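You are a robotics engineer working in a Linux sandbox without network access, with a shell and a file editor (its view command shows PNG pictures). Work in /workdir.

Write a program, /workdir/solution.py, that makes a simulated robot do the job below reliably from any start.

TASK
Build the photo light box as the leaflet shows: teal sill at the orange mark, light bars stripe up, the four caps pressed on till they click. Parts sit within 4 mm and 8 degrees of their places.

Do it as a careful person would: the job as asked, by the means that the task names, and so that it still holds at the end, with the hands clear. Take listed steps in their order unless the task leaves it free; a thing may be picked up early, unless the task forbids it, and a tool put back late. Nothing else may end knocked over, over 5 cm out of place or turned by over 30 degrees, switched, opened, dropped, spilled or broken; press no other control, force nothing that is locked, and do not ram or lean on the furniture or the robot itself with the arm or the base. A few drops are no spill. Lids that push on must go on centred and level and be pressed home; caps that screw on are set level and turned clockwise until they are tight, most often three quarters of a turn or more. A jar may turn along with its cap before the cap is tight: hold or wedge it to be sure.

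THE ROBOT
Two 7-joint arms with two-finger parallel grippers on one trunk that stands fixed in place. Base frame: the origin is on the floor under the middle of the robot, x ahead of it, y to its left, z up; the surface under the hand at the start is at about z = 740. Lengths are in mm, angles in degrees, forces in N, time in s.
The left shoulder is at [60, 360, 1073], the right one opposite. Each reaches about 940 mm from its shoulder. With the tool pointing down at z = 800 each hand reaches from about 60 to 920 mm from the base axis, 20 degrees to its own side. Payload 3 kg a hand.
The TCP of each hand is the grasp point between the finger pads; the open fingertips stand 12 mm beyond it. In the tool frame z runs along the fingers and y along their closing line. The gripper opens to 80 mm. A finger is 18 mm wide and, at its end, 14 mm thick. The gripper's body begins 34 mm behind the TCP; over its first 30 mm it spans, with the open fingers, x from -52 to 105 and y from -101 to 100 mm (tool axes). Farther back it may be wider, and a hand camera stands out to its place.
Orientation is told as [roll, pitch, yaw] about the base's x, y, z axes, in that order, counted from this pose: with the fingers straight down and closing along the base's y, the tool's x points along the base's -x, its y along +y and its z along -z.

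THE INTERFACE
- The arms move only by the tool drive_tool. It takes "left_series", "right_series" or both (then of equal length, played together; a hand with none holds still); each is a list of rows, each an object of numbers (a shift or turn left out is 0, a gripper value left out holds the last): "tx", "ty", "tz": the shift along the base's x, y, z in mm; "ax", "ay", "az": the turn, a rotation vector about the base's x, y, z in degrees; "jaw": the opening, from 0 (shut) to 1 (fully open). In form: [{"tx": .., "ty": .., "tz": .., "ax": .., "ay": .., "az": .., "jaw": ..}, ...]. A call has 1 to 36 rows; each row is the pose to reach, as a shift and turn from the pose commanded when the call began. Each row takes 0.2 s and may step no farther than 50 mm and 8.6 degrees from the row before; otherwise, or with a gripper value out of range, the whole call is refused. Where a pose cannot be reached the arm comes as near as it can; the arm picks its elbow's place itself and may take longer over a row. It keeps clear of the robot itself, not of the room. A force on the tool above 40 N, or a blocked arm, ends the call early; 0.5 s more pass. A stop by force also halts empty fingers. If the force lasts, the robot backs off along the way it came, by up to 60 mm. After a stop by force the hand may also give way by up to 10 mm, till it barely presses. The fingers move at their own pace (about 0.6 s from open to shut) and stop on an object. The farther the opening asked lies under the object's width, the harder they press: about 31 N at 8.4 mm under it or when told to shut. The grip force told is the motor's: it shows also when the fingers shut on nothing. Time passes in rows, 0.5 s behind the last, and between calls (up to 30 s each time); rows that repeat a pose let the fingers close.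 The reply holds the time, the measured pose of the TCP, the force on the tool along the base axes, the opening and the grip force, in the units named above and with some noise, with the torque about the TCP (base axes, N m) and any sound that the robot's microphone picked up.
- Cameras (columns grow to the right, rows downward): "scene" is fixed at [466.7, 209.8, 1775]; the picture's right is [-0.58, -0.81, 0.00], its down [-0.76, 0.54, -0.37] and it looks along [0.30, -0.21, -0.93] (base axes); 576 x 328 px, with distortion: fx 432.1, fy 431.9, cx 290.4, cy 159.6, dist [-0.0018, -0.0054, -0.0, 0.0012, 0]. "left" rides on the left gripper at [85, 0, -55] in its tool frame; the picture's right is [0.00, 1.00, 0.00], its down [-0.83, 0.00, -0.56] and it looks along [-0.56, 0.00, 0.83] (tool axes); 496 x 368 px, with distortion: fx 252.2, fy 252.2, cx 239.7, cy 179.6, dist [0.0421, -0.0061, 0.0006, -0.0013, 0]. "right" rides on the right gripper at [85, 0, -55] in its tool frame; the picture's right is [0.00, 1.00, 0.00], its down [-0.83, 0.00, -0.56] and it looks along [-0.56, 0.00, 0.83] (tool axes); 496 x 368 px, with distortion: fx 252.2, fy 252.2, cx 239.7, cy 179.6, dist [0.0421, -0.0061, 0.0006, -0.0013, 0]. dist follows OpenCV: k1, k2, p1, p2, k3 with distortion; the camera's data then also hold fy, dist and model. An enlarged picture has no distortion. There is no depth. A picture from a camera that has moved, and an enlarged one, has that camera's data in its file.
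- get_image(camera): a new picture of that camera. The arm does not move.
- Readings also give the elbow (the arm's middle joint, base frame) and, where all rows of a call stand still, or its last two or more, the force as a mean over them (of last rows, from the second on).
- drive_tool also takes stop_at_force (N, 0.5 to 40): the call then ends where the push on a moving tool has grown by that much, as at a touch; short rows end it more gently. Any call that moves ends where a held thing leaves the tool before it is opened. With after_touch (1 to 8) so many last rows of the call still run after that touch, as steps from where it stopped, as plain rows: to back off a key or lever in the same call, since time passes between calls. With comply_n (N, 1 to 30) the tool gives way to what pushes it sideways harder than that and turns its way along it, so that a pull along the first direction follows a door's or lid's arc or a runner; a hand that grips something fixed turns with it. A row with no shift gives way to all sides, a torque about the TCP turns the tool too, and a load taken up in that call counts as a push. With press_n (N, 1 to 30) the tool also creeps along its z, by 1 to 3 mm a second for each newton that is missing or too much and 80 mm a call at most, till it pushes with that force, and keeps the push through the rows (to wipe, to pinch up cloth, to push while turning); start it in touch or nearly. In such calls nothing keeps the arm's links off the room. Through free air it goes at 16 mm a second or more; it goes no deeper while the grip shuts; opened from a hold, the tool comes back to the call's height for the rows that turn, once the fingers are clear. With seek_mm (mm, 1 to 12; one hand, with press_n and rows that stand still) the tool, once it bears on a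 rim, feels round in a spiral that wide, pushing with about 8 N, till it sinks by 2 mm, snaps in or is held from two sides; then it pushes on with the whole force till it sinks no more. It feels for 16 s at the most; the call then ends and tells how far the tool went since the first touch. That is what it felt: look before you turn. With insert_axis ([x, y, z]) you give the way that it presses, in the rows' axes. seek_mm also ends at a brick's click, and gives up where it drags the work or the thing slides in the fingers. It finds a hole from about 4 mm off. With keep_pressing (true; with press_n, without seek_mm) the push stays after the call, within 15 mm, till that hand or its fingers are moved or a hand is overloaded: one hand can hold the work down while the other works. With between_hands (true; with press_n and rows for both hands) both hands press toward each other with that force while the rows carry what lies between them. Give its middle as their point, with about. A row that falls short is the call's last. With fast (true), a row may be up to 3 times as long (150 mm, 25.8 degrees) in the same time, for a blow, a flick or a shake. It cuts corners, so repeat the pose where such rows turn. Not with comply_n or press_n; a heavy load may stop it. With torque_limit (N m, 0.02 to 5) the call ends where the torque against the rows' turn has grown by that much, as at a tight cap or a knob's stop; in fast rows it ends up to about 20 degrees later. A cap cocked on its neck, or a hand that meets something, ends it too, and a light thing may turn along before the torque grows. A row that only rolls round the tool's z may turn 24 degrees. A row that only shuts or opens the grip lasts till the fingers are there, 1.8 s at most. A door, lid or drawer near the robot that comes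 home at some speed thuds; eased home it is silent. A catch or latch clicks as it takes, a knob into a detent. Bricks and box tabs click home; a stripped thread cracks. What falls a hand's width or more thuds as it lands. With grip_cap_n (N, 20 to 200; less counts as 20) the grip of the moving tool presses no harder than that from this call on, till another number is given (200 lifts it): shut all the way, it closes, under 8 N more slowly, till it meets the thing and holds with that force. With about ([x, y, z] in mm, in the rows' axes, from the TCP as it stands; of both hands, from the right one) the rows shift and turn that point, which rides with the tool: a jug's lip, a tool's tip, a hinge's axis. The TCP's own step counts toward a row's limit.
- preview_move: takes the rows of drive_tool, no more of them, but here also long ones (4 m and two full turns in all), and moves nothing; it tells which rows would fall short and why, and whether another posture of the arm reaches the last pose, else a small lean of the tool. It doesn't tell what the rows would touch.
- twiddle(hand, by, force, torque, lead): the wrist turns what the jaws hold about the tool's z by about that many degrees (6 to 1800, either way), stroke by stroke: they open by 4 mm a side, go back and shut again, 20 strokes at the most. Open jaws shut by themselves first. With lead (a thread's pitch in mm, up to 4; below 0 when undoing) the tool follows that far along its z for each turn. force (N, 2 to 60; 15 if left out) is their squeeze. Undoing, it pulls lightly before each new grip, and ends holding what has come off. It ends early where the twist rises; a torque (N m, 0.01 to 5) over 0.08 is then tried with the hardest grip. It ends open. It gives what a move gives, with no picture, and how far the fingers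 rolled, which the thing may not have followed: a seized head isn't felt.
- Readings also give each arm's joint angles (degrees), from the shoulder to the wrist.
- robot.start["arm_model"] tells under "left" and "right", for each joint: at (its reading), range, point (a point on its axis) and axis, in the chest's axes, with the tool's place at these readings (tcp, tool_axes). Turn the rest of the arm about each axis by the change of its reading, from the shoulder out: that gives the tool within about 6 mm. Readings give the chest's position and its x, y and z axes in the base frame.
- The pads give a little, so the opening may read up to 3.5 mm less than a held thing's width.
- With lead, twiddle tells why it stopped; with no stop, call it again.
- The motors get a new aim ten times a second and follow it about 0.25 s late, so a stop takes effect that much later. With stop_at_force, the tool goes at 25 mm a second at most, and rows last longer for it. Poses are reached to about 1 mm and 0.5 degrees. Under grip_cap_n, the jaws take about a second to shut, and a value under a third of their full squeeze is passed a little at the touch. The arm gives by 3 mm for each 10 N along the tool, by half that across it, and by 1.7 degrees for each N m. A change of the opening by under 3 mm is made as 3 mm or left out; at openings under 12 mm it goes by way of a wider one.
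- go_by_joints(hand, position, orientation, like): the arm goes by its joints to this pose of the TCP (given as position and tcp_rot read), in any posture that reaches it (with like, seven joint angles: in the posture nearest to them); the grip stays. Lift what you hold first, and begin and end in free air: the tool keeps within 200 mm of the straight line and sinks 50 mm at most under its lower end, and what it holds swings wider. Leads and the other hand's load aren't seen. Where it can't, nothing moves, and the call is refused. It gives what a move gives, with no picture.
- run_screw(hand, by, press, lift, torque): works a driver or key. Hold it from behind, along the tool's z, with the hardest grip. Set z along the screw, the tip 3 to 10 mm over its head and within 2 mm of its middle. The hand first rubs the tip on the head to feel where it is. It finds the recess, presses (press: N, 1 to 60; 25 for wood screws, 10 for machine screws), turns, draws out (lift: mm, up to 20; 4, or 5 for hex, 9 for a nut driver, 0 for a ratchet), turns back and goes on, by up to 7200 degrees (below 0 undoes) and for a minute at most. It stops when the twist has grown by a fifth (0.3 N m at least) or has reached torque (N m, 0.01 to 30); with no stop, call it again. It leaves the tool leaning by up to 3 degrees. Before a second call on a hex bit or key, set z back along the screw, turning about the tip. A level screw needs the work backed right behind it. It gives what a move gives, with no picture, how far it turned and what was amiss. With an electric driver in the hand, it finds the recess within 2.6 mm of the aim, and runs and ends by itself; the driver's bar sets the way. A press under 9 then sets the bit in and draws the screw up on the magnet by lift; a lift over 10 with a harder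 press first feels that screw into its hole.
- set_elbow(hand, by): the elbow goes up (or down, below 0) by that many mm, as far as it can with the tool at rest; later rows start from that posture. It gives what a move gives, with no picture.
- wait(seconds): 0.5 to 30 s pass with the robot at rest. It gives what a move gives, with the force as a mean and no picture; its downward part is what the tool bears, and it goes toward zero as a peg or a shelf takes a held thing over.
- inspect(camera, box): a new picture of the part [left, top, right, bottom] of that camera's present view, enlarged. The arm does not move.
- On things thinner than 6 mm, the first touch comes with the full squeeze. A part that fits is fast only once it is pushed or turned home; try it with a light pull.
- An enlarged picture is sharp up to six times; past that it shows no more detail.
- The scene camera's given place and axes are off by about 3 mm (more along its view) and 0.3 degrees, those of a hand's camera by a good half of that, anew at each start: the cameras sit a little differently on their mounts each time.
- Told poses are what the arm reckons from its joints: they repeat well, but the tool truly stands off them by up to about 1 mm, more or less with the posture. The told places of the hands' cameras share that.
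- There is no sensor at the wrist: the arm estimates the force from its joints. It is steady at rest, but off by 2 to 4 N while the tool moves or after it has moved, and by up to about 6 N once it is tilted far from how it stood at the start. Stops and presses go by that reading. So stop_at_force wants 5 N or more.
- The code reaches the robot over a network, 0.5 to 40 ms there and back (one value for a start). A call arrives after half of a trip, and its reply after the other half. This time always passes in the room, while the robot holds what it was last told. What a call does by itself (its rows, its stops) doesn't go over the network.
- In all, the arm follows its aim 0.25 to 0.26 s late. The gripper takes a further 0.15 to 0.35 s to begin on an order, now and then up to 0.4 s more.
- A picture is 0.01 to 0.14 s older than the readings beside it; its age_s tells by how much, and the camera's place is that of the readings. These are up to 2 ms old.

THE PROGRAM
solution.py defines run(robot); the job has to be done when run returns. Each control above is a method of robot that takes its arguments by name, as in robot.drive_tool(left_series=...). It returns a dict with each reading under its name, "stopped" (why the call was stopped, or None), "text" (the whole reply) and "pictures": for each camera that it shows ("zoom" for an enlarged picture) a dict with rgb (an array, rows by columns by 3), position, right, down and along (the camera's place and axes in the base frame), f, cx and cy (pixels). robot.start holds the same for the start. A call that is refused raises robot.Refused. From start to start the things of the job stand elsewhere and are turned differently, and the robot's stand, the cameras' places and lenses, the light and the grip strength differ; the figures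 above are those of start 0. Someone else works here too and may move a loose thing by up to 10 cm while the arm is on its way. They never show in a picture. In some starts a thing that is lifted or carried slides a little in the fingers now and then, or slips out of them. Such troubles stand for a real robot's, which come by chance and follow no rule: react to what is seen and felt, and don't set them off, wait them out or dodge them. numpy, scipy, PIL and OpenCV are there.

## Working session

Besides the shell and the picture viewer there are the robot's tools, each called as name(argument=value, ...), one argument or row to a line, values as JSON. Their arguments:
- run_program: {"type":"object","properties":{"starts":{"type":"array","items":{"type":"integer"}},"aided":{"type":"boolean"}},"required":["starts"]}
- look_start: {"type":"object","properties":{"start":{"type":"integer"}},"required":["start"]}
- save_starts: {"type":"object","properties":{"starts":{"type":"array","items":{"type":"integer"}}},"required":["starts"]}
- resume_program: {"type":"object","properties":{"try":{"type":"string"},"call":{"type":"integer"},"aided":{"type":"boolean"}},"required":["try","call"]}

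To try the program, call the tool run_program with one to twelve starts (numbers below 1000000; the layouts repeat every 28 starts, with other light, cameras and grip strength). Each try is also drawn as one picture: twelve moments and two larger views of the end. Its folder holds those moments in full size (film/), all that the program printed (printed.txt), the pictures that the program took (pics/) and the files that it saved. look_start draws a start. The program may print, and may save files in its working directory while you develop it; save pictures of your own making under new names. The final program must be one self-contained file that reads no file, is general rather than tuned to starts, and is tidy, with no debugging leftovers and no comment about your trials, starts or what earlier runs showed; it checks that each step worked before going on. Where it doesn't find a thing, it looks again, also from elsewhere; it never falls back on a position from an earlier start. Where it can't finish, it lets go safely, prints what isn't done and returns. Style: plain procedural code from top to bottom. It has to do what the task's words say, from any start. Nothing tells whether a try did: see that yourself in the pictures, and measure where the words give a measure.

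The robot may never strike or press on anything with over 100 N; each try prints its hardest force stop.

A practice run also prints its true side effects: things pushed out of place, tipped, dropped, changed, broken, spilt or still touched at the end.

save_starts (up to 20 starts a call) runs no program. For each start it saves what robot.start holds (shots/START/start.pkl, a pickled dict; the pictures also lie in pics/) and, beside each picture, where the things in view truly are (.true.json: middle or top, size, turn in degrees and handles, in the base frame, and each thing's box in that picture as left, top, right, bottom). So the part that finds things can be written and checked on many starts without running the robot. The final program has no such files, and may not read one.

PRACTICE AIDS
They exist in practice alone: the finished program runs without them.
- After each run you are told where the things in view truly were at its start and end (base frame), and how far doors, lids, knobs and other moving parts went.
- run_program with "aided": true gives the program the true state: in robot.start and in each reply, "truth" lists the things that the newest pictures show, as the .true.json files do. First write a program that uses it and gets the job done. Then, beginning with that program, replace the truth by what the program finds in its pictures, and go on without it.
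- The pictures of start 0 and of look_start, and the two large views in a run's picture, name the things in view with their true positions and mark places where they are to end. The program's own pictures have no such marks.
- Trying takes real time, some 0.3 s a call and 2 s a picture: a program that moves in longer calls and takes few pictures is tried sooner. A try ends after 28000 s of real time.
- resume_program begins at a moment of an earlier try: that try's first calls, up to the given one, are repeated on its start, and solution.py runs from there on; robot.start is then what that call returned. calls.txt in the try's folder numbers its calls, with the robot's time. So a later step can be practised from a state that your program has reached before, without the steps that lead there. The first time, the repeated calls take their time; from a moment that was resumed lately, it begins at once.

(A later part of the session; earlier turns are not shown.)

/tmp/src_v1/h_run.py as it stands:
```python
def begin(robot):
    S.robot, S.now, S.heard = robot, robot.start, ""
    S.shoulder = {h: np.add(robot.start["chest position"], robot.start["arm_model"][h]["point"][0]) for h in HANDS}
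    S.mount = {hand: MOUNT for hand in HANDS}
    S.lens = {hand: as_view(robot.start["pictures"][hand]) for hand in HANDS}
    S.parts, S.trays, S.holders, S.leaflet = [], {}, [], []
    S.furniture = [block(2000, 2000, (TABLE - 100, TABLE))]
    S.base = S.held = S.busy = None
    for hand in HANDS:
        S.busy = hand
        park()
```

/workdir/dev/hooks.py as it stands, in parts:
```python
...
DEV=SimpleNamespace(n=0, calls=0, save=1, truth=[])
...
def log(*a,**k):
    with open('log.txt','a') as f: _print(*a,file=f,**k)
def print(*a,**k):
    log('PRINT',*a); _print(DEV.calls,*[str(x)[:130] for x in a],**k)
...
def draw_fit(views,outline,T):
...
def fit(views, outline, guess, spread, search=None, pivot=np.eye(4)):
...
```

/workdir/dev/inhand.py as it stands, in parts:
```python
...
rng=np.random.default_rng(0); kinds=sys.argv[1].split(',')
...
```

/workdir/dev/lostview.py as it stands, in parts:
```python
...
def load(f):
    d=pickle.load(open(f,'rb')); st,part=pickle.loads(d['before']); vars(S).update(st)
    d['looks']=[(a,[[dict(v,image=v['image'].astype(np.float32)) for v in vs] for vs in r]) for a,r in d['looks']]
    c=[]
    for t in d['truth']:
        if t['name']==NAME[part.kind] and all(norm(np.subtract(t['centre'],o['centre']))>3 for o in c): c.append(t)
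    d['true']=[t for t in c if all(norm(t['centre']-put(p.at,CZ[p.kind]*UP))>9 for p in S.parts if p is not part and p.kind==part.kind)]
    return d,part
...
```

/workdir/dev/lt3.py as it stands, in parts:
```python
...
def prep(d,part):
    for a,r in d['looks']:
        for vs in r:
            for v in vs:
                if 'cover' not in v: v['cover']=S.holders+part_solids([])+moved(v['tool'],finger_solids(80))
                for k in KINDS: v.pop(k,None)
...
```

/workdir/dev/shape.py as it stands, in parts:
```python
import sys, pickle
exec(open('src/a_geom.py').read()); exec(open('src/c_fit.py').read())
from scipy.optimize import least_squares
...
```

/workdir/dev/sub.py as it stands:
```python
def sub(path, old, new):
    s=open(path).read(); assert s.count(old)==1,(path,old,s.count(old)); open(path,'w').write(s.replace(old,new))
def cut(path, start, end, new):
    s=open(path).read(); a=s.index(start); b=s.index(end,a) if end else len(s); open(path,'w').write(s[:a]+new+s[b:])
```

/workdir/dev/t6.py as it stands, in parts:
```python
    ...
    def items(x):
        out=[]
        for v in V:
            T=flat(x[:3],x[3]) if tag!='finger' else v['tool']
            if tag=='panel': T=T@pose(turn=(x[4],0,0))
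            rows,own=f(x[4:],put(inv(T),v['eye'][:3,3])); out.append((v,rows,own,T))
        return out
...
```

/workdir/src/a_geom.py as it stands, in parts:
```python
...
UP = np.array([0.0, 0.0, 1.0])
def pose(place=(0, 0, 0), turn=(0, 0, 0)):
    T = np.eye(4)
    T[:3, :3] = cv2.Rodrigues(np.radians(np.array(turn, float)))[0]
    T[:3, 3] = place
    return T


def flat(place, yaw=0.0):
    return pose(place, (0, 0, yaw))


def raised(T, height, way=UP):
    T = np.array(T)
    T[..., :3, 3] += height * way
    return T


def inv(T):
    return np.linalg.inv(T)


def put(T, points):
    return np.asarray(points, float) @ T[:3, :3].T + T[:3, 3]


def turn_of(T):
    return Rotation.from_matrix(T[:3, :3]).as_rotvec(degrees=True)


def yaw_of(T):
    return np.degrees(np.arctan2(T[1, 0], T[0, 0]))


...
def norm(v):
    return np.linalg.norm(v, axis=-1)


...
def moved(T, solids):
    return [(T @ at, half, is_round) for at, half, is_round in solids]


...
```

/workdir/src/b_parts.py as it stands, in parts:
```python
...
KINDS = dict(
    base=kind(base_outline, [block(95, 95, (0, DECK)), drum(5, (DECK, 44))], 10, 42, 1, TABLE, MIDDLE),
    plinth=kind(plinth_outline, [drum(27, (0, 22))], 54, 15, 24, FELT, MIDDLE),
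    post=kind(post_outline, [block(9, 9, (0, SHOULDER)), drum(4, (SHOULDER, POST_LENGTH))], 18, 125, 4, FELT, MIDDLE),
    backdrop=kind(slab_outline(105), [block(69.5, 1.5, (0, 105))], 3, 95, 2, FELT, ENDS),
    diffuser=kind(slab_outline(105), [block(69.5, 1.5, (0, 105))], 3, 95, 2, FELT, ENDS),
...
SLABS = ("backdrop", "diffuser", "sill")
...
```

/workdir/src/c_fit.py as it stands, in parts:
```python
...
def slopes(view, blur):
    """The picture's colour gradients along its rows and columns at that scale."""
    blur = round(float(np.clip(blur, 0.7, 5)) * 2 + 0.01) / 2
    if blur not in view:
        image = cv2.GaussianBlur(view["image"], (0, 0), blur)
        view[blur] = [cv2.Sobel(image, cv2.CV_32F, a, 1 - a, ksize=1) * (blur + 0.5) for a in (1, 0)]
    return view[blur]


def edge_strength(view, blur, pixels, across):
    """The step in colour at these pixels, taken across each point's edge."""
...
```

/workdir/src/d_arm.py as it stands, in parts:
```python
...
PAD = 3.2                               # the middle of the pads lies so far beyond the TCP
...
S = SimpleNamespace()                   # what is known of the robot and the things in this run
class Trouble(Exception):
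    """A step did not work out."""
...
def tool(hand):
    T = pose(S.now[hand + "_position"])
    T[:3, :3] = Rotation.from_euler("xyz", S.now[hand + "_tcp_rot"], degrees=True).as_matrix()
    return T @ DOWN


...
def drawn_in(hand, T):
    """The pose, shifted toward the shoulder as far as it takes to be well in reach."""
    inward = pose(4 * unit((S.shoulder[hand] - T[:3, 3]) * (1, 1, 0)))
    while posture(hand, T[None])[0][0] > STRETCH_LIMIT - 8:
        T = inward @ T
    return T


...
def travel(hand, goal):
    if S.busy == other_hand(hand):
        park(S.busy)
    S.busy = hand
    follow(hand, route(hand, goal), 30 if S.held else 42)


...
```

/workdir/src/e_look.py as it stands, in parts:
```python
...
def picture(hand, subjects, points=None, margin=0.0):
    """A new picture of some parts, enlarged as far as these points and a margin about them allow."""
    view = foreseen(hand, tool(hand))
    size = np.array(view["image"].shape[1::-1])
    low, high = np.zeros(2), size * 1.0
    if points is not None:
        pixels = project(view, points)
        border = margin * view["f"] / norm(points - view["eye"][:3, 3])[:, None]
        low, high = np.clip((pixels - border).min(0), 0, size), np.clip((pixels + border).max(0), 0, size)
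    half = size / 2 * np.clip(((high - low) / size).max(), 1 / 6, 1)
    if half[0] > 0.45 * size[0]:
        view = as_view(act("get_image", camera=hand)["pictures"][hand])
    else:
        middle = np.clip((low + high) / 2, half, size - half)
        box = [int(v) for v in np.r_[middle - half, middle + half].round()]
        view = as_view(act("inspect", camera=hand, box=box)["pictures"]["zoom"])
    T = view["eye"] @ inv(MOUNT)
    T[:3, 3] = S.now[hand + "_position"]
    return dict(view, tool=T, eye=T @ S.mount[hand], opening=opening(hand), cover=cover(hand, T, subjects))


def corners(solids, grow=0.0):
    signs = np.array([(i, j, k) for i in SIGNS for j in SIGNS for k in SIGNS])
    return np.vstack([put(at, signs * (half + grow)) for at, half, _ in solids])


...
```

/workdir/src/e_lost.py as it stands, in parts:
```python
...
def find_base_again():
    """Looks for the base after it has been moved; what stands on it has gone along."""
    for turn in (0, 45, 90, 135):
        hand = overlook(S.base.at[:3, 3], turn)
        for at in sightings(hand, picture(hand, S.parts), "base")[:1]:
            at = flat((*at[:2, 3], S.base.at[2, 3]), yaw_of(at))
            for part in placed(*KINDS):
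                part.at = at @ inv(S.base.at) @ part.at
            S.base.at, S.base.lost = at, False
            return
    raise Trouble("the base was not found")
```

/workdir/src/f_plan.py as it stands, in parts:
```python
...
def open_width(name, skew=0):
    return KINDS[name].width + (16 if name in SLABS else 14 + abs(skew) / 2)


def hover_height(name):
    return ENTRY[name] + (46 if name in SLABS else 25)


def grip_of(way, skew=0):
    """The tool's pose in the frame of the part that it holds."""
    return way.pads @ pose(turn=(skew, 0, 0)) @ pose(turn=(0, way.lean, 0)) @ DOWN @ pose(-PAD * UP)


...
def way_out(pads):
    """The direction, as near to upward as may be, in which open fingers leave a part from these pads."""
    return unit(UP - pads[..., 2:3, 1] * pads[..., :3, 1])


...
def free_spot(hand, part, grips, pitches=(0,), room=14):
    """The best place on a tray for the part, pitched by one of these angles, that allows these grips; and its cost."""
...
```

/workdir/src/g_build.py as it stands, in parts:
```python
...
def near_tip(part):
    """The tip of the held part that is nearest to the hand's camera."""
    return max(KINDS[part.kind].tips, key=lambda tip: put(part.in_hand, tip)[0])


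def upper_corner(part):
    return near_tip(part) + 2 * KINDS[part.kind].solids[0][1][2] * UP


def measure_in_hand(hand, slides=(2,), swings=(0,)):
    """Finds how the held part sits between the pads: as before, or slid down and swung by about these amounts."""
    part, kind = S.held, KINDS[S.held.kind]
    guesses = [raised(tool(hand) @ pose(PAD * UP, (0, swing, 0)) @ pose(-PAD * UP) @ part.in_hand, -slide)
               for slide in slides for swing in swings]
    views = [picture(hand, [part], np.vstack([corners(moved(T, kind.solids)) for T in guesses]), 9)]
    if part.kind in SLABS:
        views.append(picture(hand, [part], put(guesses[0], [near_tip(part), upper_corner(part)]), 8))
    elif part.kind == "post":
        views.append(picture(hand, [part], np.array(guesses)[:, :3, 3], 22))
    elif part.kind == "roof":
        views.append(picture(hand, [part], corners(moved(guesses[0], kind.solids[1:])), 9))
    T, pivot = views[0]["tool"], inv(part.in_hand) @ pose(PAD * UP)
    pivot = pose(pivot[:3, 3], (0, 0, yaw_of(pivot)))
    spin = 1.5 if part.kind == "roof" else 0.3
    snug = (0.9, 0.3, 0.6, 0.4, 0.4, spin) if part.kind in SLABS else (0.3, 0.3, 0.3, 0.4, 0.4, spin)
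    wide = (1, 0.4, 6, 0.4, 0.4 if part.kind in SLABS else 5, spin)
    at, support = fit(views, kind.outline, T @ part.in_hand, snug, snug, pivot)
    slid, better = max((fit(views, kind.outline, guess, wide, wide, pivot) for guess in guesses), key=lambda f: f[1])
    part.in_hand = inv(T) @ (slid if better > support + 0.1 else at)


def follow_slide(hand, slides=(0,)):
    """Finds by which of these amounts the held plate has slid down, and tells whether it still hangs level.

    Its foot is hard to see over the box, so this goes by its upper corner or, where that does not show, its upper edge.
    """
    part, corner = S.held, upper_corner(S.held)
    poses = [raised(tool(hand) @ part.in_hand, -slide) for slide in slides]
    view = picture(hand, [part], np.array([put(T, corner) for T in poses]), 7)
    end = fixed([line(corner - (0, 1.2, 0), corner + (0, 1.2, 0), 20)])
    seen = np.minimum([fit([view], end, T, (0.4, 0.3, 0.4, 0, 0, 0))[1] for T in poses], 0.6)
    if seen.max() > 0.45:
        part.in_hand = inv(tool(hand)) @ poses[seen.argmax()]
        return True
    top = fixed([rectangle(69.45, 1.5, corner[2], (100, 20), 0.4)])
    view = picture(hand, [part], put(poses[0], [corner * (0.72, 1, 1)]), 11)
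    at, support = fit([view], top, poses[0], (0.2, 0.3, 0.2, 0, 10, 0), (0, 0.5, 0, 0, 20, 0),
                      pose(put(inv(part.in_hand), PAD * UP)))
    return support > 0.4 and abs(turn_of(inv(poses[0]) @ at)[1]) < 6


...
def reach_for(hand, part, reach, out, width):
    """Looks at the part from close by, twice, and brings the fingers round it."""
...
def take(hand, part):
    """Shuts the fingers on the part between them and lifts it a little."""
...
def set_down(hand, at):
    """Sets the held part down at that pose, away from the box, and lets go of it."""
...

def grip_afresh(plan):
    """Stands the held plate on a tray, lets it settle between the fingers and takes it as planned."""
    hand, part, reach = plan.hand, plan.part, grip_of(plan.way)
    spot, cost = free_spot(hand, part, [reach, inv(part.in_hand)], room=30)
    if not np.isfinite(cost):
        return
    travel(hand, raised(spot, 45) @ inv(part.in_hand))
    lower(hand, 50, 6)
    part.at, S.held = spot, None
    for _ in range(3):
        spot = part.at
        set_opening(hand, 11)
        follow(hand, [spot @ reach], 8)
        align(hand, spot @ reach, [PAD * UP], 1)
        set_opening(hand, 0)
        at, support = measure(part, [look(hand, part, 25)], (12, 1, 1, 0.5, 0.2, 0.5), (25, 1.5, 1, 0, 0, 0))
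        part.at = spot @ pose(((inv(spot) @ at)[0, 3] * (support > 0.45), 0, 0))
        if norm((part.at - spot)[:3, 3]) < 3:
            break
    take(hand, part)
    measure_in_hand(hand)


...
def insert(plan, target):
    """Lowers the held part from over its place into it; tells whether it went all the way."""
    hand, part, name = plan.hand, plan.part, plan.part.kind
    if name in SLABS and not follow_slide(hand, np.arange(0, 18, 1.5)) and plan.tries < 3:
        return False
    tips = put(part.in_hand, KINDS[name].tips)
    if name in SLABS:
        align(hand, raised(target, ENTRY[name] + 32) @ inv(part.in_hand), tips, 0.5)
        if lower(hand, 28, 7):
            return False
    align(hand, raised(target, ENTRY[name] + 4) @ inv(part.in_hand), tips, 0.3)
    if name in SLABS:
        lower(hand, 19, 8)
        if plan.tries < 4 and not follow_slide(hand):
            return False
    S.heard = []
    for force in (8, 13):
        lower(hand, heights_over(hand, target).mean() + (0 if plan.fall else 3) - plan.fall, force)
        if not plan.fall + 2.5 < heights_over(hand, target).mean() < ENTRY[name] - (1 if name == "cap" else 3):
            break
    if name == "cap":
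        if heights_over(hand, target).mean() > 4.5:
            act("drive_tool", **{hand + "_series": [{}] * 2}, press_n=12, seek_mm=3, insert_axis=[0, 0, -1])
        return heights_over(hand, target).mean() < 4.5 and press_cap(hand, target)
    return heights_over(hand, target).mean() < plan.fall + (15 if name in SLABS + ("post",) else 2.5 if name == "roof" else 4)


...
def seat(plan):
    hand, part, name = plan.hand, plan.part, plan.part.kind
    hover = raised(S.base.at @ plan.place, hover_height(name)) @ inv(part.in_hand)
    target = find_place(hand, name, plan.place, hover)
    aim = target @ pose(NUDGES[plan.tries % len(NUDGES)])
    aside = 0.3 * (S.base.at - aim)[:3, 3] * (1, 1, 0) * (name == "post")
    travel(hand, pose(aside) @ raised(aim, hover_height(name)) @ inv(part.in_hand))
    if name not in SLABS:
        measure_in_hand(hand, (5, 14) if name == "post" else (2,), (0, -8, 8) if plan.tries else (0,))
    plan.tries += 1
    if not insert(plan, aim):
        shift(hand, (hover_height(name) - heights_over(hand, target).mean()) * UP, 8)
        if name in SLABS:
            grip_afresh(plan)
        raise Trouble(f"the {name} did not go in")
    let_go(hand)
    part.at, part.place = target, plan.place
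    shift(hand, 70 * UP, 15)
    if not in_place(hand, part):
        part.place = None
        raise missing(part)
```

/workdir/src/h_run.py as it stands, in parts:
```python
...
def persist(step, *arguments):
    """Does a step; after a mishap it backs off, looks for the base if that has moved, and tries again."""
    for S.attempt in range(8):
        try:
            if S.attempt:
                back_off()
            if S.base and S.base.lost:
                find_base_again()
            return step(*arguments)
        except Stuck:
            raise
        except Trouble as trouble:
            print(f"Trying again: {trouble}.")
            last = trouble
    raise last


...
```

```bash
cd /workdir; grep -c MISS runs/030_*/log.txt | tr '\n' ' '; head -12 dev/errs.py; cat > dev/ih.py <<'EOF'
exec(open('/workdir/dev/errs.py').read().split('def truths')[0])
import time
D=[]
for f in sorted(glob.glob('/workdir/runs/030_*/inhand.pkl')):
    for d in pickle.load(open(f,'rb')):
        d['run']=f.split('/')[-2]
        for v in d['views']: v['image']=v['image'].astype(np.float32)
        D.append(d)
def old(d,slides=(5,14),swings=(0,),margin=0.1,outline=post_outline,nv=2,prep=lambda v:v):
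    views=[prep(dict(v)) for v in d['views'][:nv]]; T=views[0]['tool']; ih=d['nominal']
    guesses=[raised(T@pose(PAD*UP,(0,swing,0))@pose(-PAD*UP)@ih,-s) for s in slides for swing in swings]
    pivot=inv(ih)@pose(PAD*UP); pivot=pose(pivot[:3,3],(0,0,yaw_of(pivot)))
    snug=(0.3,0.3,0.3,0.4,0.4,0.3); wide=(1,0.4,6,0.4,5,0.3)
    at,sup=fit(views,outline,T@ih,snug,snug,pivot)
    slid,better=max((fit(views,outline,g,wide,wide,pivot) for g in guesses),key=lambda f:f[1])
    return (slid,better) if better>sup+margin else (at,sup)
def evaluate(m,show=True,**k):
    E=[]; t=time.time()
    for i,d in enumerate(D):
        at,sup=m(d,**k); e=inv(d['views'][0]['tool']@d['true'])@at; E.append(norm(e[:2,3]))
        if show and E[-1]>0.7: print(i,d['run'],d['tag'],f"slide {d['slide']} dx {d['dx']:.1f} sw {d['swing']:.1f} sup {sup:.2f} err",e[:3,3].round(1),turn_of(e).round(1))
    E=np.array(E); print(len(E),'median',np.median(E).round(2),'>0.5',(E>0.5).sum(),'>0.7',(E>0.7).sum(),'>1.2',(E>1.2).sum(),f'{(time.time()-t)/len(E):.1f}s',flush=True)
if __name__=='__main__': evaluate(old)
EOF
OMP_NUM_THREADS=1 python3 dev/ih.py
```

```text
runs/030_start62/log.txt:0 runs/030_start63/log.txt:0 runs/030_start69/log.txt:0 runs/030_start70/log.txt:0 runs/030_start71/log.txt:0 runs/030_start72/log.txt:0 runs/030_start73/log.txt:0 runs/030_start74/log.txt:0 import sys,glob,pickle,re,ast,numpy as np
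sys.path.insert(0,'/workdir')
exec(''.join(open(f).read() for f in sorted(glob.glob('/workdir/src/*.py'))))
np.set_printoptions(precision=1,suppress=True,linewidth=200)
NAME=dict(base='light box base',plinth='show plinth',post='grooved post',backdrop='backdrop panel',diffuser='diffuser panel',sill='front sill',rail='side rail',bar='light bar',cap='corner cap',roof='diffuser roof')
CZ=dict(base=22,plinth=11,post=79.5,backdrop=52.5,diffuser=52.5,sill=14,rail=4,bar=5,cap=7,roof=13)
def truths(run):
    out={}
    for l in open(run+'/truth.txt'):
        m=re.match(r'(\d+) fit(\d+) \S+ held (\w+): (.*)',l)
        th=[]
        for t in m[4].split('; '):
4 030_start62 deck slide 7 dx -0.0 sw -0.4 sup 0.57 err [ 1.4 -0.1  6.4] [-0.  -0.9 -0. ]
5 030_start62 deck slide 7 dx -0.0 sw -0.4 sup 0.65 err [2.8 0.2 0.4] [ 0.1 -1.6 -0. ]
12 030_start63 deck slide 13 dx 0.0 sw -2.4 sup 0.70 err [ 1.3 -0.1  0.1] [-0.  -0.6  0. ]
13 030_start63 deck slide 13 dx 0.0 sw -2.4 sup 0.69 err [ 1.  -0.1  0.3] [-0.  -0.6  0. ]
18 030_start63 deck slide 3 dx 0.0 sw -0.0 sup 0.66 err [ 1.5 -0.1  3. ] [-0.  -0.5 -0. ]
19 030_start63 deck slide 3 dx 0.0 sw -0.0 sup 0.62 err [ 1.8 -0.2  2.9] [-0.1 -0.7 -0. ]
22 030_start69 tray slide 5 dx -0.8 sw -0.0 sup 0.69 err [-1.9  0.   4.6] [0.  0.8 0. ]
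26 030_start69 deck slide 5 dx 0.7 sw -0.0 sup 0.67 err [ 1.1 -0.1  4.5] [-0.1 -0.  -0.1]
29 030_start69 deck slide 0 dx -0.0 sw -0.4 sup 0.71 err [ 2.5 -0.1 -0.3] [-0.1 -0.5 -0. ]
30 030_start69 deck slide 0 dx -0.0 sw -0.4 sup 0.70 err [ 2.  -0.  -0.2] [-0.  -0.4 -0.1]
31 030_start69 tray slide 5 dx 0.0 sw -0.9 sup 0.80 err [-0.8 -0.   1. ] [-0.  1.  0.]
32 030_start69 deck slide 5 dx 0.0 sw -0.9 sup 0.65 err [ 3.  -0.1  3.4] [-0.1 -0.9 -0. ]
40 030_start70 deck slide 9 dx 0.0 sw -0.0 sup 0.67 err [1.1 0.2 9.8] [ 0.  -0.3 -0. ]
46 030_start71 deck slide 11 dx -0.0 sw 0.0 sup 0.61 err [ 1.  -0.2 10.6] [-0.2  0.1  0. ]
55 030_start72 tray slide 13 dx 0.0 sw -0.0 sup 0.71 err [-1.4  0.   3.6] [0.  1.3 0. ]
62 030_start72 deck slide 11 dx -0.0 sw -0.0 sup 0.62 err [ 1.8 -0.1 10.1] [-0.1 -0.3 -0.1]
63 030_start72 deck slide 11 dx -0.0 sw -0.0 sup 0.65 err [ 1.4 -0.1 10.2] [-0.  -0.1 -0.1]
71 030_start73 deck slide 0 dx 0.0 sw 0.0 sup 0.64 err [-0.8  0.4  0.4] [0.2 0.4 0. ]
76 030_start73 deck slide 13 dx 0.0 sw 0.0 sup 0.70 err [-0.8  0.4 -1.6] [ 0.2  0.7 -0.1]
77 030_start74 tray slide 5 dx 4.9 sw 0.8 sup 0.70 err [-1.5  0.   2.8] [-0.   3.   0.1]
82 030_start74 deck slide 7 dx 0.0 sw -1.2 sup 0.52 err [ 2.  -0.2  8.3] [-0.1 -1.5 -0. ]
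88 median 0.23 >0.5 23 >0.7 21 >1.2 14 0.6s
```

```bash
cd /workdir; cat > /tmp/t.py <<'EOF'
exec(open('/workdir/dev/ih.py').read().split("if __name__")[0])
def local(v,c=6,sig=3.0,gain=24):
    v={k:x for k,x in v.items() if isinstance(k,str)}; v['local']=(c,sig,gain); return v
_sl=slopes
def slopes(view,blur):
    g=_sl(view,blur)
    if 'local' not in view: return g
    key=('n',round(float(np.clip(blur,0.7,5))*2+0.01)/2)
    if key not in view:
        c,sig,gain=view['local']; m=np.sqrt((g[0]**2+g[1]**2).sum(2)); m=cv2.GaussianBlur(m,(0,0),sig*4)
        view[key]=[x*(gain/(c+m))[...,None] for x in g]
    return view[key]
k=int(sys.argv[1])
opts=[dict(margin=0),dict(margin=0,slides=(0,5,10,15)),dict(margin=0,nv=3),dict(margin=0,prep=local),dict(margin=0,prep=lambda v:local(v,3,3,16)),dict(margin=0,prep=lambda v:local(v,3,3,16),nv=3)]
for o in opts[k::2]: print({a:b for a,b in o.items() if a!='prep'},'prep' in o); evaluate(old,False,**o)
EOF
export OMP_NUM_THREADS=1; python3 /tmp/t.py 0 > /tmp/o0 & python3 /tmp/t.py 1 > /tmp/o1; wait; cat /tmp/o0 /tmp/o1
```

```text
{'margin': 0} False
88 median 0.22 >0.5 18 >0.7 15 >1.2 10 0.6s
{'margin': 0, 'nv': 3} False
88 median 0.22 >0.5 13 >0.7 13 >1.2 8 1.1s
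{'margin': 0} True
88 median 0.21 >0.5 9 >0.7 5 >1.2 4 0.8s
{'margin': 0, 'slides': (0, 5, 10, 15)} False
88 median 0.22 >0.5 14 >0.7 13 >1.2 9 1.1s
{'margin': 0} True
88 median 0.22 >0.5 8 >0.7 5 >1.2 4 0.8s
{'margin': 0, 'nv': 3} True
88 median 0.19 >0.5 4 >0.7 4 >1.2 2 1.1s
```

```bash
cd /workdir; sed -i '/^k=int/,$d' /tmp/t.py; cp /tmp/t.py dev/ih2.py; cat >> /tmp/t.py <<'EOF'
k=int(sys.argv[1])
opts=[dict(margin=0,nv=3,slides=(1,6,12),p=(3,3,16)),dict(margin=0,nv=3,slides=(1,6,12),p=(3,2,12)),dict(margin=0,nv=3,slides=(1,6,12),p=(2,5,10)),dict(margin=0,nv=2,slides=(1,6,12),p=(3,3,12))]
for o in opts[k::2]: print(o); p=o.pop('p'); evaluate(old,True,prep=lambda v:local(v,*p),**o)
EOF
export OMP_NUM_THREADS=1; python3 /tmp/t.py 0 > /tmp/o0 & python3 /tmp/t.py 1 > /tmp/o1; wait; cat /tmp/o0 /tmp/o1
```

```text
{'margin': 0, 'nv': 3, 'slides': (1, 6, 12), 'p': (3, 3, 16)}
5 030_start62 deck slide 7 dx -0.0 sw -0.4 sup 0.64 err [2.4 0.2 0.3] [ 0.1 -1.3 -0. ]
62 030_start72 deck slide 11 dx -0.0 sw -0.0 sup 0.71 err [ 1.3 -0.1 -0.6] [-0.1  0.1 -0.1]
76 030_start73 deck slide 13 dx 0.0 sw 0.0 sup 0.70 err [-2.2  0.4 -1.6] [0.1 1.3 0. ]
88 median 0.18 >0.5 3 >0.7 3 >1.2 3 1.5s
{'margin': 0, 'nv': 3, 'slides': (1, 6, 12), 'p': (2, 5, 10)}
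2 030_start62 deck slide 9 dx 0.2 sw 0.8 sup 0.62 err [ 1.9 -0.2  0.2] [-0.1 -0.9 -0. ]
4 030_start62 deck slide 7 dx -0.0 sw -0.4 sup 0.60 err [ 2.  -0.1  0.2] [-0.  -1.1 -0. ]
5 030_start62 deck slide 7 dx -0.0 sw -0.4 sup 0.56 err [2.7 0.2 0.4] [ 0.1 -1.4 -0. ]
8 030_start62 deck slide 3 dx 0.0 sw -2.5 sup 0.74 err [2.2 0.  0.5] [-0.  -1.  -0.1]
19 030_start63 deck slide 3 dx 0.0 sw -0.0 sup 0.64 err [ 2.6 -0.2  0.1] [-0.1 -1.3 -0. ]
60 030_start72 deck slide 7 dx -0.0 sw -0.4 sup 0.59 err [ 1.1 -0.   0.5] [ 0.  -0.6 -0.1]
62 030_start72 deck slide 11 dx -0.0 sw -0.0 sup 0.64 err [ 1.9 -0.1  0. ] [-0.1 -0.8 -0.1]
76 030_start73 deck slide 13 dx 0.0 sw 0.0 sup 0.64 err [-2.2  0.4 -1.6] [ 0.1  1.3 -0. ]
88 median 0.22 >0.5 9 >0.7 8 >1.2 7 1.5s
{'margin': 0, 'nv': 3, 'slides': (1, 6, 12), 'p': (3, 2, 12)}
2 030_start62 deck slide 9 dx 0.2 sw 0.8 sup 0.63 err [ 2.1 -0.2  0.2] [-0.1 -1.  -0. ]
4 030_start62 deck slide 7 dx -0.0 sw -0.4 sup 0.61 err [ 2.  -0.1  0.2] [-0.  -1.1 -0. ]
5 030_start62 deck slide 7 dx -0.0 sw -0.4 sup 0.56 err [2.6 0.2 0.3] [ 0.1 -1.4 -0. ]
62 030_start72 deck slide 11 dx -0.0 sw -0.0 sup 0.66 err [ 1.9 -0.1 -0. ] [-0.1 -0.7 -0.1]
76 030_start73 deck slide 13 dx 0.0 sw 0.0 sup 0.64 err [-2.2  0.4 -1.6] [ 0.1  1.3 -0. ]
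88 median 0.19 >0.5 5 >0.7 5 >1.2 5 1.5s
{'margin': 0, 'nv': 2, 'slides': (1, 6, 12), 'p': (3, 3, 12)}
5 030_start62 deck slide 7 dx -0.0 sw -0.4 sup 0.56 err [2.8 0.2 0.4] [ 0.1 -1.6 -0. ]
76 030_start73 deck slide 13 dx 0.0 sw 0.0 sup 0.66 err [-2.2  0.4 -1.7] [ 0.2  1.3 -0. ]
88 median 0.21 >0.5 7 >0.7 2 >1.2 2 1.0s
```

```bash
cd /workdir; cat > /tmp/t.py <<'EOF'
exec(open('/workdir/dev/ih2.py').read())
exec('def draw_fit'+open('/workdir/dev/hooks.py').read().split('def draw_fit')[1].split('def fit')[0])
rows=[]
for i in (5,62,76):
    d=D[i]; at,s=old(d,margin=0,nv=3,slides=(1,6,12),prep=lambda v:local(v,3,3,16))
    vs=[local(v,3,3,16) for v in d['views']]
    rows.append(np.hstack([draw_fit(vs[1:2],post_outline,at),draw_fit(vs[1:2],post_outline,vs[0]['tool']@d['true']),d['views'][1]['image'].astype(np.uint8)[...,::-1]]))
cv2.imwrite('/tmp/m.png',np.vstack(rows))
EOF
OMP_NUM_THREADS=1 python3 /tmp/t.py
```

```text
(no output)
```

View /tmp/m.png

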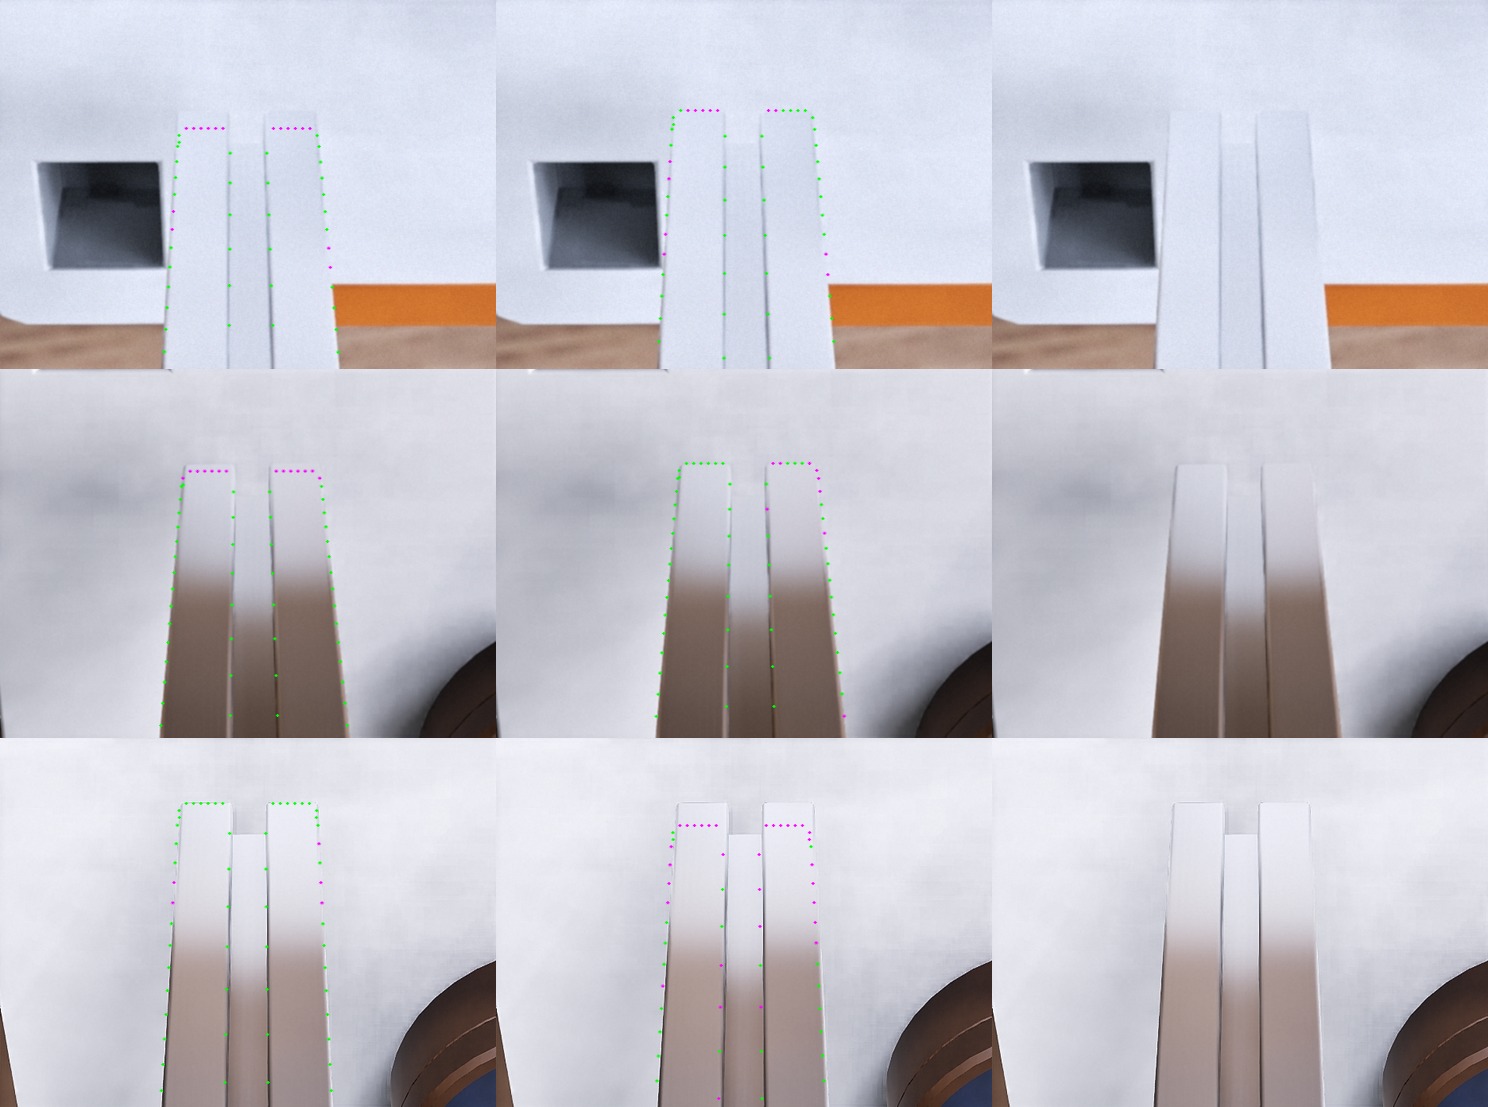

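```bash
cd /workdir; cat > dev/normtest.py <<'EOF'
exec(open('/workdir/dev/errs.py').read().split('def truths')[0])
exec('def local'+open('/workdir/dev/ih2.py').read().split('def local')[1])
from collections import defaultdict
P=eval(sys.argv[1]); R=defaultdict(list); rng=np.random.default_rng(0)
for f in sorted(glob.glob('/workdir/runs/022_*/fit*.pkl'))[::2]:
    d=pickle.load(open(f,'rb'))
    if not d['kind'] or d['who'] not in('measure','sightings'): continue
    name=d['kind'][0]; o=KINDS[name].outline
    vs=[dict(v,image=v['image'].astype(np.float32)) for v in d['views']]
    if P: vs=[local(v,*P) for v in vs]
    T,s=fit(vs,o,d['guess'],d['spread'],d['search'],d['piv'])
    a=rng.uniform(0,7); far=pose((14*np.cos(a),14*np.sin(a),0),(0,0,0))@d['guess']@flat((0,0,0),25)
    _,w=fit(vs,o,far,(3,3,2,2,2,2),(3,3,2,2,2,2),d['piv'])
    R[name].append((s,w,norm(put(T,KINDS[name].tips)-put(d['T'],KINDS[name].tips)).max()))
for k,v in R.items():
    v=np.array(v); g=v[v[:,0]>0.45]
    print(f'{k:9s} n {len(v)} right p5 {np.percentile(g[:,0],5):.2f} med {np.median(g[:,0]):.2f} low {(v[:,0]<=0.45).sum()} | wrong med {np.median(v[:,1]):.2f} p95 {np.percentile(v[:,1],95):.2f} | moved med {np.median(g[:,2]):.2f} max {np.sort(g[:,2])[-3:]}')
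EOF
export OMP_NUM_THREADS=1; python3 dev/normtest.py None > /tmp/o0 & python3 dev/normtest.py "(3,3,14)" > /tmp/o1; wait; cat /tmp/o0; echo; cat /tmp/o1
```

```text
rail      n 40 right p5 0.83 med 0.92 low 0 | wrong med 0.19 p95 0.30 | moved med 0.00 max [0. 0. 0.]
bar       n 36 right p5 0.73 med 0.84 low 0 | wrong med 0.20 p95 0.30 | moved med 0.00 max [0. 0. 0.]
base      n 34 right p5 0.88 med 0.94 low 2 | wrong med 0.15 p95 0.24 | moved med 0.00 max [0. 0. 0.]
plinth    n 68 right p5 0.46 med 0.76 low 12 | wrong med 0.15 p95 0.25 | moved med 0.00 max [0. 0. 0.]
cap       n 52 right p5 0.79 med 0.87 low 1 | wrong med 0.19 p95 0.35 | moved med 0.00 max [0. 0. 0.]
post      n 120 right p5 0.64 med 0.81 low 0 | wrong med 0.27 p95 0.40 | moved med 0.00 max [0. 0. 0.]
backdrop  n 14 right p5 0.65 med 0.80 low 0 | wrong med 0.32 p95 0.45 | moved med 0.00 max [0. 0. 0.]
diffuser  n 27 right p5 0.58 med 0.85 low 0 | wrong med 0.38 p95 0.53 | moved med 0.00 max [0. 0. 0.]
sill      n 25 right p5 0.58 med 0.85 low 0 | wrong med 0.36 p95 0.50 | moved med 0.00 max [0. 0. 0.]
roof      n 21 right p5 0.58 med 0.81 low 0 | wrong med 0.14 p95 0.22 | moved med 0.00 max [0. 0. 0.]

rail      n 40 right p5 0.82 med 0.91 low 0 | wrong med 0.13 p95 0.16 | moved med 0.02 max [0.1 0.2 0.3]
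bar       n 36 right p5 0.71 med 0.80 low 0 | wrong med 0.14 p95 0.17 | moved med 0.03 max [0.1 0.1 0.1]
base      n 34 right p5 0.87 med 0.93 low 2 | wrong med 0.11 p95 0.15 | moved med 0.01 max [0.  0.1 0.3]
plinth    n 68 right p5 0.48 med 0.71 low 22 | wrong med 0.12 p95 0.21 | moved med 0.02 max [0.3 0.8 0.9]
cap       n 52 right p5 0.74 med 0.85 low 1 | wrong med 0.14 p95 0.28 | moved med 0.01 max [0.1 0.1 0.5]
post      n 120 right p5 0.59 med 0.73 low 1 | wrong med 0.21 p95 0.32 | moved med 0.04 max [0.6 0.6 4. ]
backdrop  n 14 right p5 0.66 med 0.72 low 1 | wrong med 0.26 p95 0.40 | moved med 0.06 max [2.4 2.5 2.7]
diffuser  n 27 right p5 0.60 med 0.73 low 4 | wrong med 0.23 p95 0.31 | moved med 0.07 max [0.3 0.7 1.3]
sill      n 25 right p5 0.50 med 0.77 low 0 | wrong med 0.24 p95 0.41 | moved med 0.08 max [0.6 1.1 1.3]
roof      n 21 right p5 0.55 med 0.79 low 0 | wrong med 0.09 p95 0.17 | moved med 0.05 max [2.2 5.6 6.9]
```

```bash
cd /workdir; cat > /tmp/p.py <<'EOF'
import sys; sys.path.insert(0,'/workdir/dev')
from sub import *
sub('src/c_fit.py','''    """The picture's colour gradients along its rows and columns at that scale."""''',
'''    """The picture's colour gradients along its rows and columns at that scale; if faint, against those about them."""''')
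sub('src/c_fit.py','''for a in (1, 0)]
    return view[blur]''','''for a in (1, 0)]
        if view.get("faint"):
            about = cv2.GaussianBlur(np.hypot(*norm(view[blur])), (0, 0), 12)
            view[blur] = view[blur] * 14 / (3 + about[..., None])
    return view[blur]'''.replace('view[blur] * 14','np.array(view[blur]) * 14').replace('about','around').replace('around them','about them'))
EOF
python3 /tmp/p.py; cat > /tmp/t.py <<'EOF'
exec(open('/workdir/dev/ih.py').read().split("if __name__")[0])
D[:]=[d for i,d in enumerate(D) if i not in (75,76)]
if sys.argv[1]=='1':
    for d in D: d['nominal']=d['true']
for m in (0,0.02,0.04): print(m); evaluate(old,False,margin=m,slides=(1,6,12),prep=lambda v:dict(v,faint=True))
EOF
export OMP_NUM_THREADS=1; python3 /tmp/t.py 0 > /tmp/o0 & python3 /tmp/t.py 1 > /tmp/o1; wait; cat /tmp/o0 /tmp/o1; head -20 dev/slides.py
```

```text
0
86 median 0.21 >0.5 5 >0.7 1 >1.2 1 1.0s
0.02
86 median 0.21 >0.5 5 >0.7 1 >1.2 1 1.0s
0.04
86 median 0.21 >0.5 5 >0.7 1 >1.2 1 1.0s
0
86 median 0.2 >0.5 2 >0.7 2 >1.2 2 1.0s
0.02
86 median 0.15 >0.5 2 >0.7 2 >1.2 2 1.0s
0.04
86 median 0.11 >0.5 0 >0.7 0 >1.2 0 1.0s
exec(open('/workdir/dev/errs.py').read().split("if __name__")[0])
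def samples(runs):
  for run in runs:
    tr=truths(run); last=None; prev=None
    for f in sorted(glob.glob(run+'/fit*.pkl')):
        n=int(f[-7:-4]); fresh=n in tr; last=tr.get(n,last)
        if not fresh: continue
        d=pickle.load(open(f,'rb'))
        if not d['kind'] or d['who']!='measure_in_hand': continue
        k=d['held'].kind; c=put(d['guess'],CZ[k]*UP)
        cand=[t for t in last if t[0]==NAME[k] and norm(t[1]-c)<25]
        yield run,n,k,d,(min(cand,key=lambda t:norm(t[1]-c)) if cand else None)
if __name__=='__main__':
  tot=0
  for run,n,k,d,t in samples(sys.argv[1:]):
    if t is None: continue
    tot+=1
    e=(t[1]-put(d['guess'],CZ[k]*UP))@d['guess'][:3,:3]
    if norm(e)>2 or abs(t[3]-tilt_of(d['guess']))>1.6: print(run[5:],n,k,'true-guess',e,'tilt',t[3],round(tilt_of(d['guess']),1),'z',round(d['guess'][2,3]))
  print(tot)
```

```bash
cd /workdir; cat > /tmp/p.py <<'EOF'
import sys; sys.path.insert(0,'/workdir/dev')
from sub import *
cut('src/g_build.py','def measure_in_hand(','def follow_slide(','''def measure_in_hand(hand, swings=(0,)):
    """Finds how the held part sits between the pads: as before, or slid down and swung by about these angles."""
    part, kind, post = S.held, KINDS[S.held.kind], S.held.kind == "post"
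    guesses = [raised(tool(hand) @ pose(PAD * UP, (0, swing, 0)) @ pose(-PAD * UP) @ part.in_hand, -slide)
               for slide in ((1, 6, 12) if post else (2, 8)) for swing in swings]
    views = [picture(hand, [part], np.vstack([corners(moved(T, kind.solids)) for T in guesses]), 9)]
    if part.kind in SLABS:
        views.append(picture(hand, [part], put(guesses[0], [near_tip(part), upper_corner(part)]), 8))
    elif post:
        views.append(picture(hand, [part], np.array(guesses)[:, :3, 3], 22))
    elif part.kind == "roof":
        views.append(picture(hand, [part], corners(moved(guesses[0], kind.solids[1:])), 9))
    views = [dict(view, faint=post) for view in views]
    T, pivot = views[0]["tool"], inv(part.in_hand) @ pose(PAD * UP)
    pivot = pose(pivot[:3, 3], (0, 0, yaw_of(pivot)))
    spin = 1.5 if part.kind == "roof" else 0.3
    snug = (0.9, 0.3, 0.6, 0.4, 0.4, spin) if part.kind in SLABS else (0.3, 0.3, 0.3, 0.4, 0.4, spin)
    wide = (1, 0.4, 6, 0.4, 0.4 if part.kind in SLABS else 5, spin)
    at, support = fit(views, kind.outline, T @ part.in_hand, snug, snug, pivot)
    slid, better = max((fit(views, kind.outline, guess, wide, wide, pivot) for guess in guesses), key=lambda f: f[1])
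    part.in_hand = inv(T) @ (slid if better > support + (0.04 if post else 0.1) else at)


''')
sub('src/g_build.py','''    aside = 0.3 * (S.base.at - aim)[:3, 3] * (1, 1, 0) * (name == "post")''','''    aside = (0.3, -0.3)[plan.tries % 2] * (S.base.at - aim)[:3, 3] * (1, 1, 0) * (name == "post")''')
sub('src/g_build.py','''    travel(hand, pose(aside) @ raised(aim, hover_height(name)) @ inv(part.in_hand))
    if name not in SLABS:
        measure_in_hand(hand, (5, 14) if name == "post" else (2,), (0, -8, 8) if plan.tries else (0,))''','''    travel(hand, drawn_in(hand, pose(aside) @ raised(aim, hover_height(name)) @ inv(part.in_hand)))
    if name not in SLABS:
        measure_in_hand(hand, (0, -8, 8) if plan.tries else (0,))''')
sub('src/g_build.py','''            grip_afresh(plan)
        raise Trouble(f"the {name} did not go in")''','''            grip_afresh(plan)
        elif plan.tries == 4:
            set_down(hand, free_spot(hand, part, [inv(part.in_hand)])[0])
        raise Trouble(f"the {name} did not go in")''')
sub('src/g_build.py','''plan.fall + (15 if name in SLABS + ("post",) else 2.5 if name == "roof" else 4)''','''plan.fall + (15 if name in SLABS else dict(post=18, roof=2.5).get(name, 4))''')
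sub('src/h_run.py','range(8)','range(12)')
open('dev/x11.py','w').write('''
DEV.save=2; DEV.rng=None
def fetch(plan):
    if DEV.rng is None: DEV.rng=np.random.default_rng(int(abs(S.base.at[0,3]*1000))%100000)
    rng=DEV.rng; hand,part=plan.hand,plan.part; name=part.kind
    top=dict(post=13,cap=9,plinth=10,roof=9,rail=9,bar=10).get(name,14)-(plan.way.pads[2,3]-KINDS[name].grip_height)
    slide=rng.uniform(0.3,1)*max(top,0); swing=rng.choice([0,1,2])*rng.uniform(-1.5,1.5)*(name not in SLABS)
    log('PLAN',name,hand,plan.way.lean,plan.way.pads[:3,3],'SLIDE',round(slide,1),round(swing,1))
    way=SimpleNamespace(pads=pose((0,0,slide))@plan.way.pads,lean=plan.way.lean+swing)
    part.at=part.at@plan.pick_turn
    reach_for(hand,part,grip_of(way,plan.skew),way_out(part.at@way.pads),open_width(name,plan.skew)); take(hand,part); measure_in_hand(hand)
    DEV.true=part.in_hand; part.in_hand=inv(grip_of(plan.way))@grip_of(way)@part.in_hand
_insert2=insert
def insert(plan,aim):
    e=put(inv(DEV.true)@plan.part.in_hand,KINDS[plan.part.kind].tips)-KINDS[plan.part.kind].tips
    if plan.part.kind not in SLABS: log('   INHAND ERR',plan.part.kind,e.ravel().round(1),'BAD' if np.abs(e[:,:2]).max()>0.6 or np.abs(e[:,2]).max()>1.2 else '')
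    return _insert2(plan,aim)
''')
EOF
python3 /tmp/p.py; dev/build.sh dev/hooks.py dev/x11.py
```

```text
built
```

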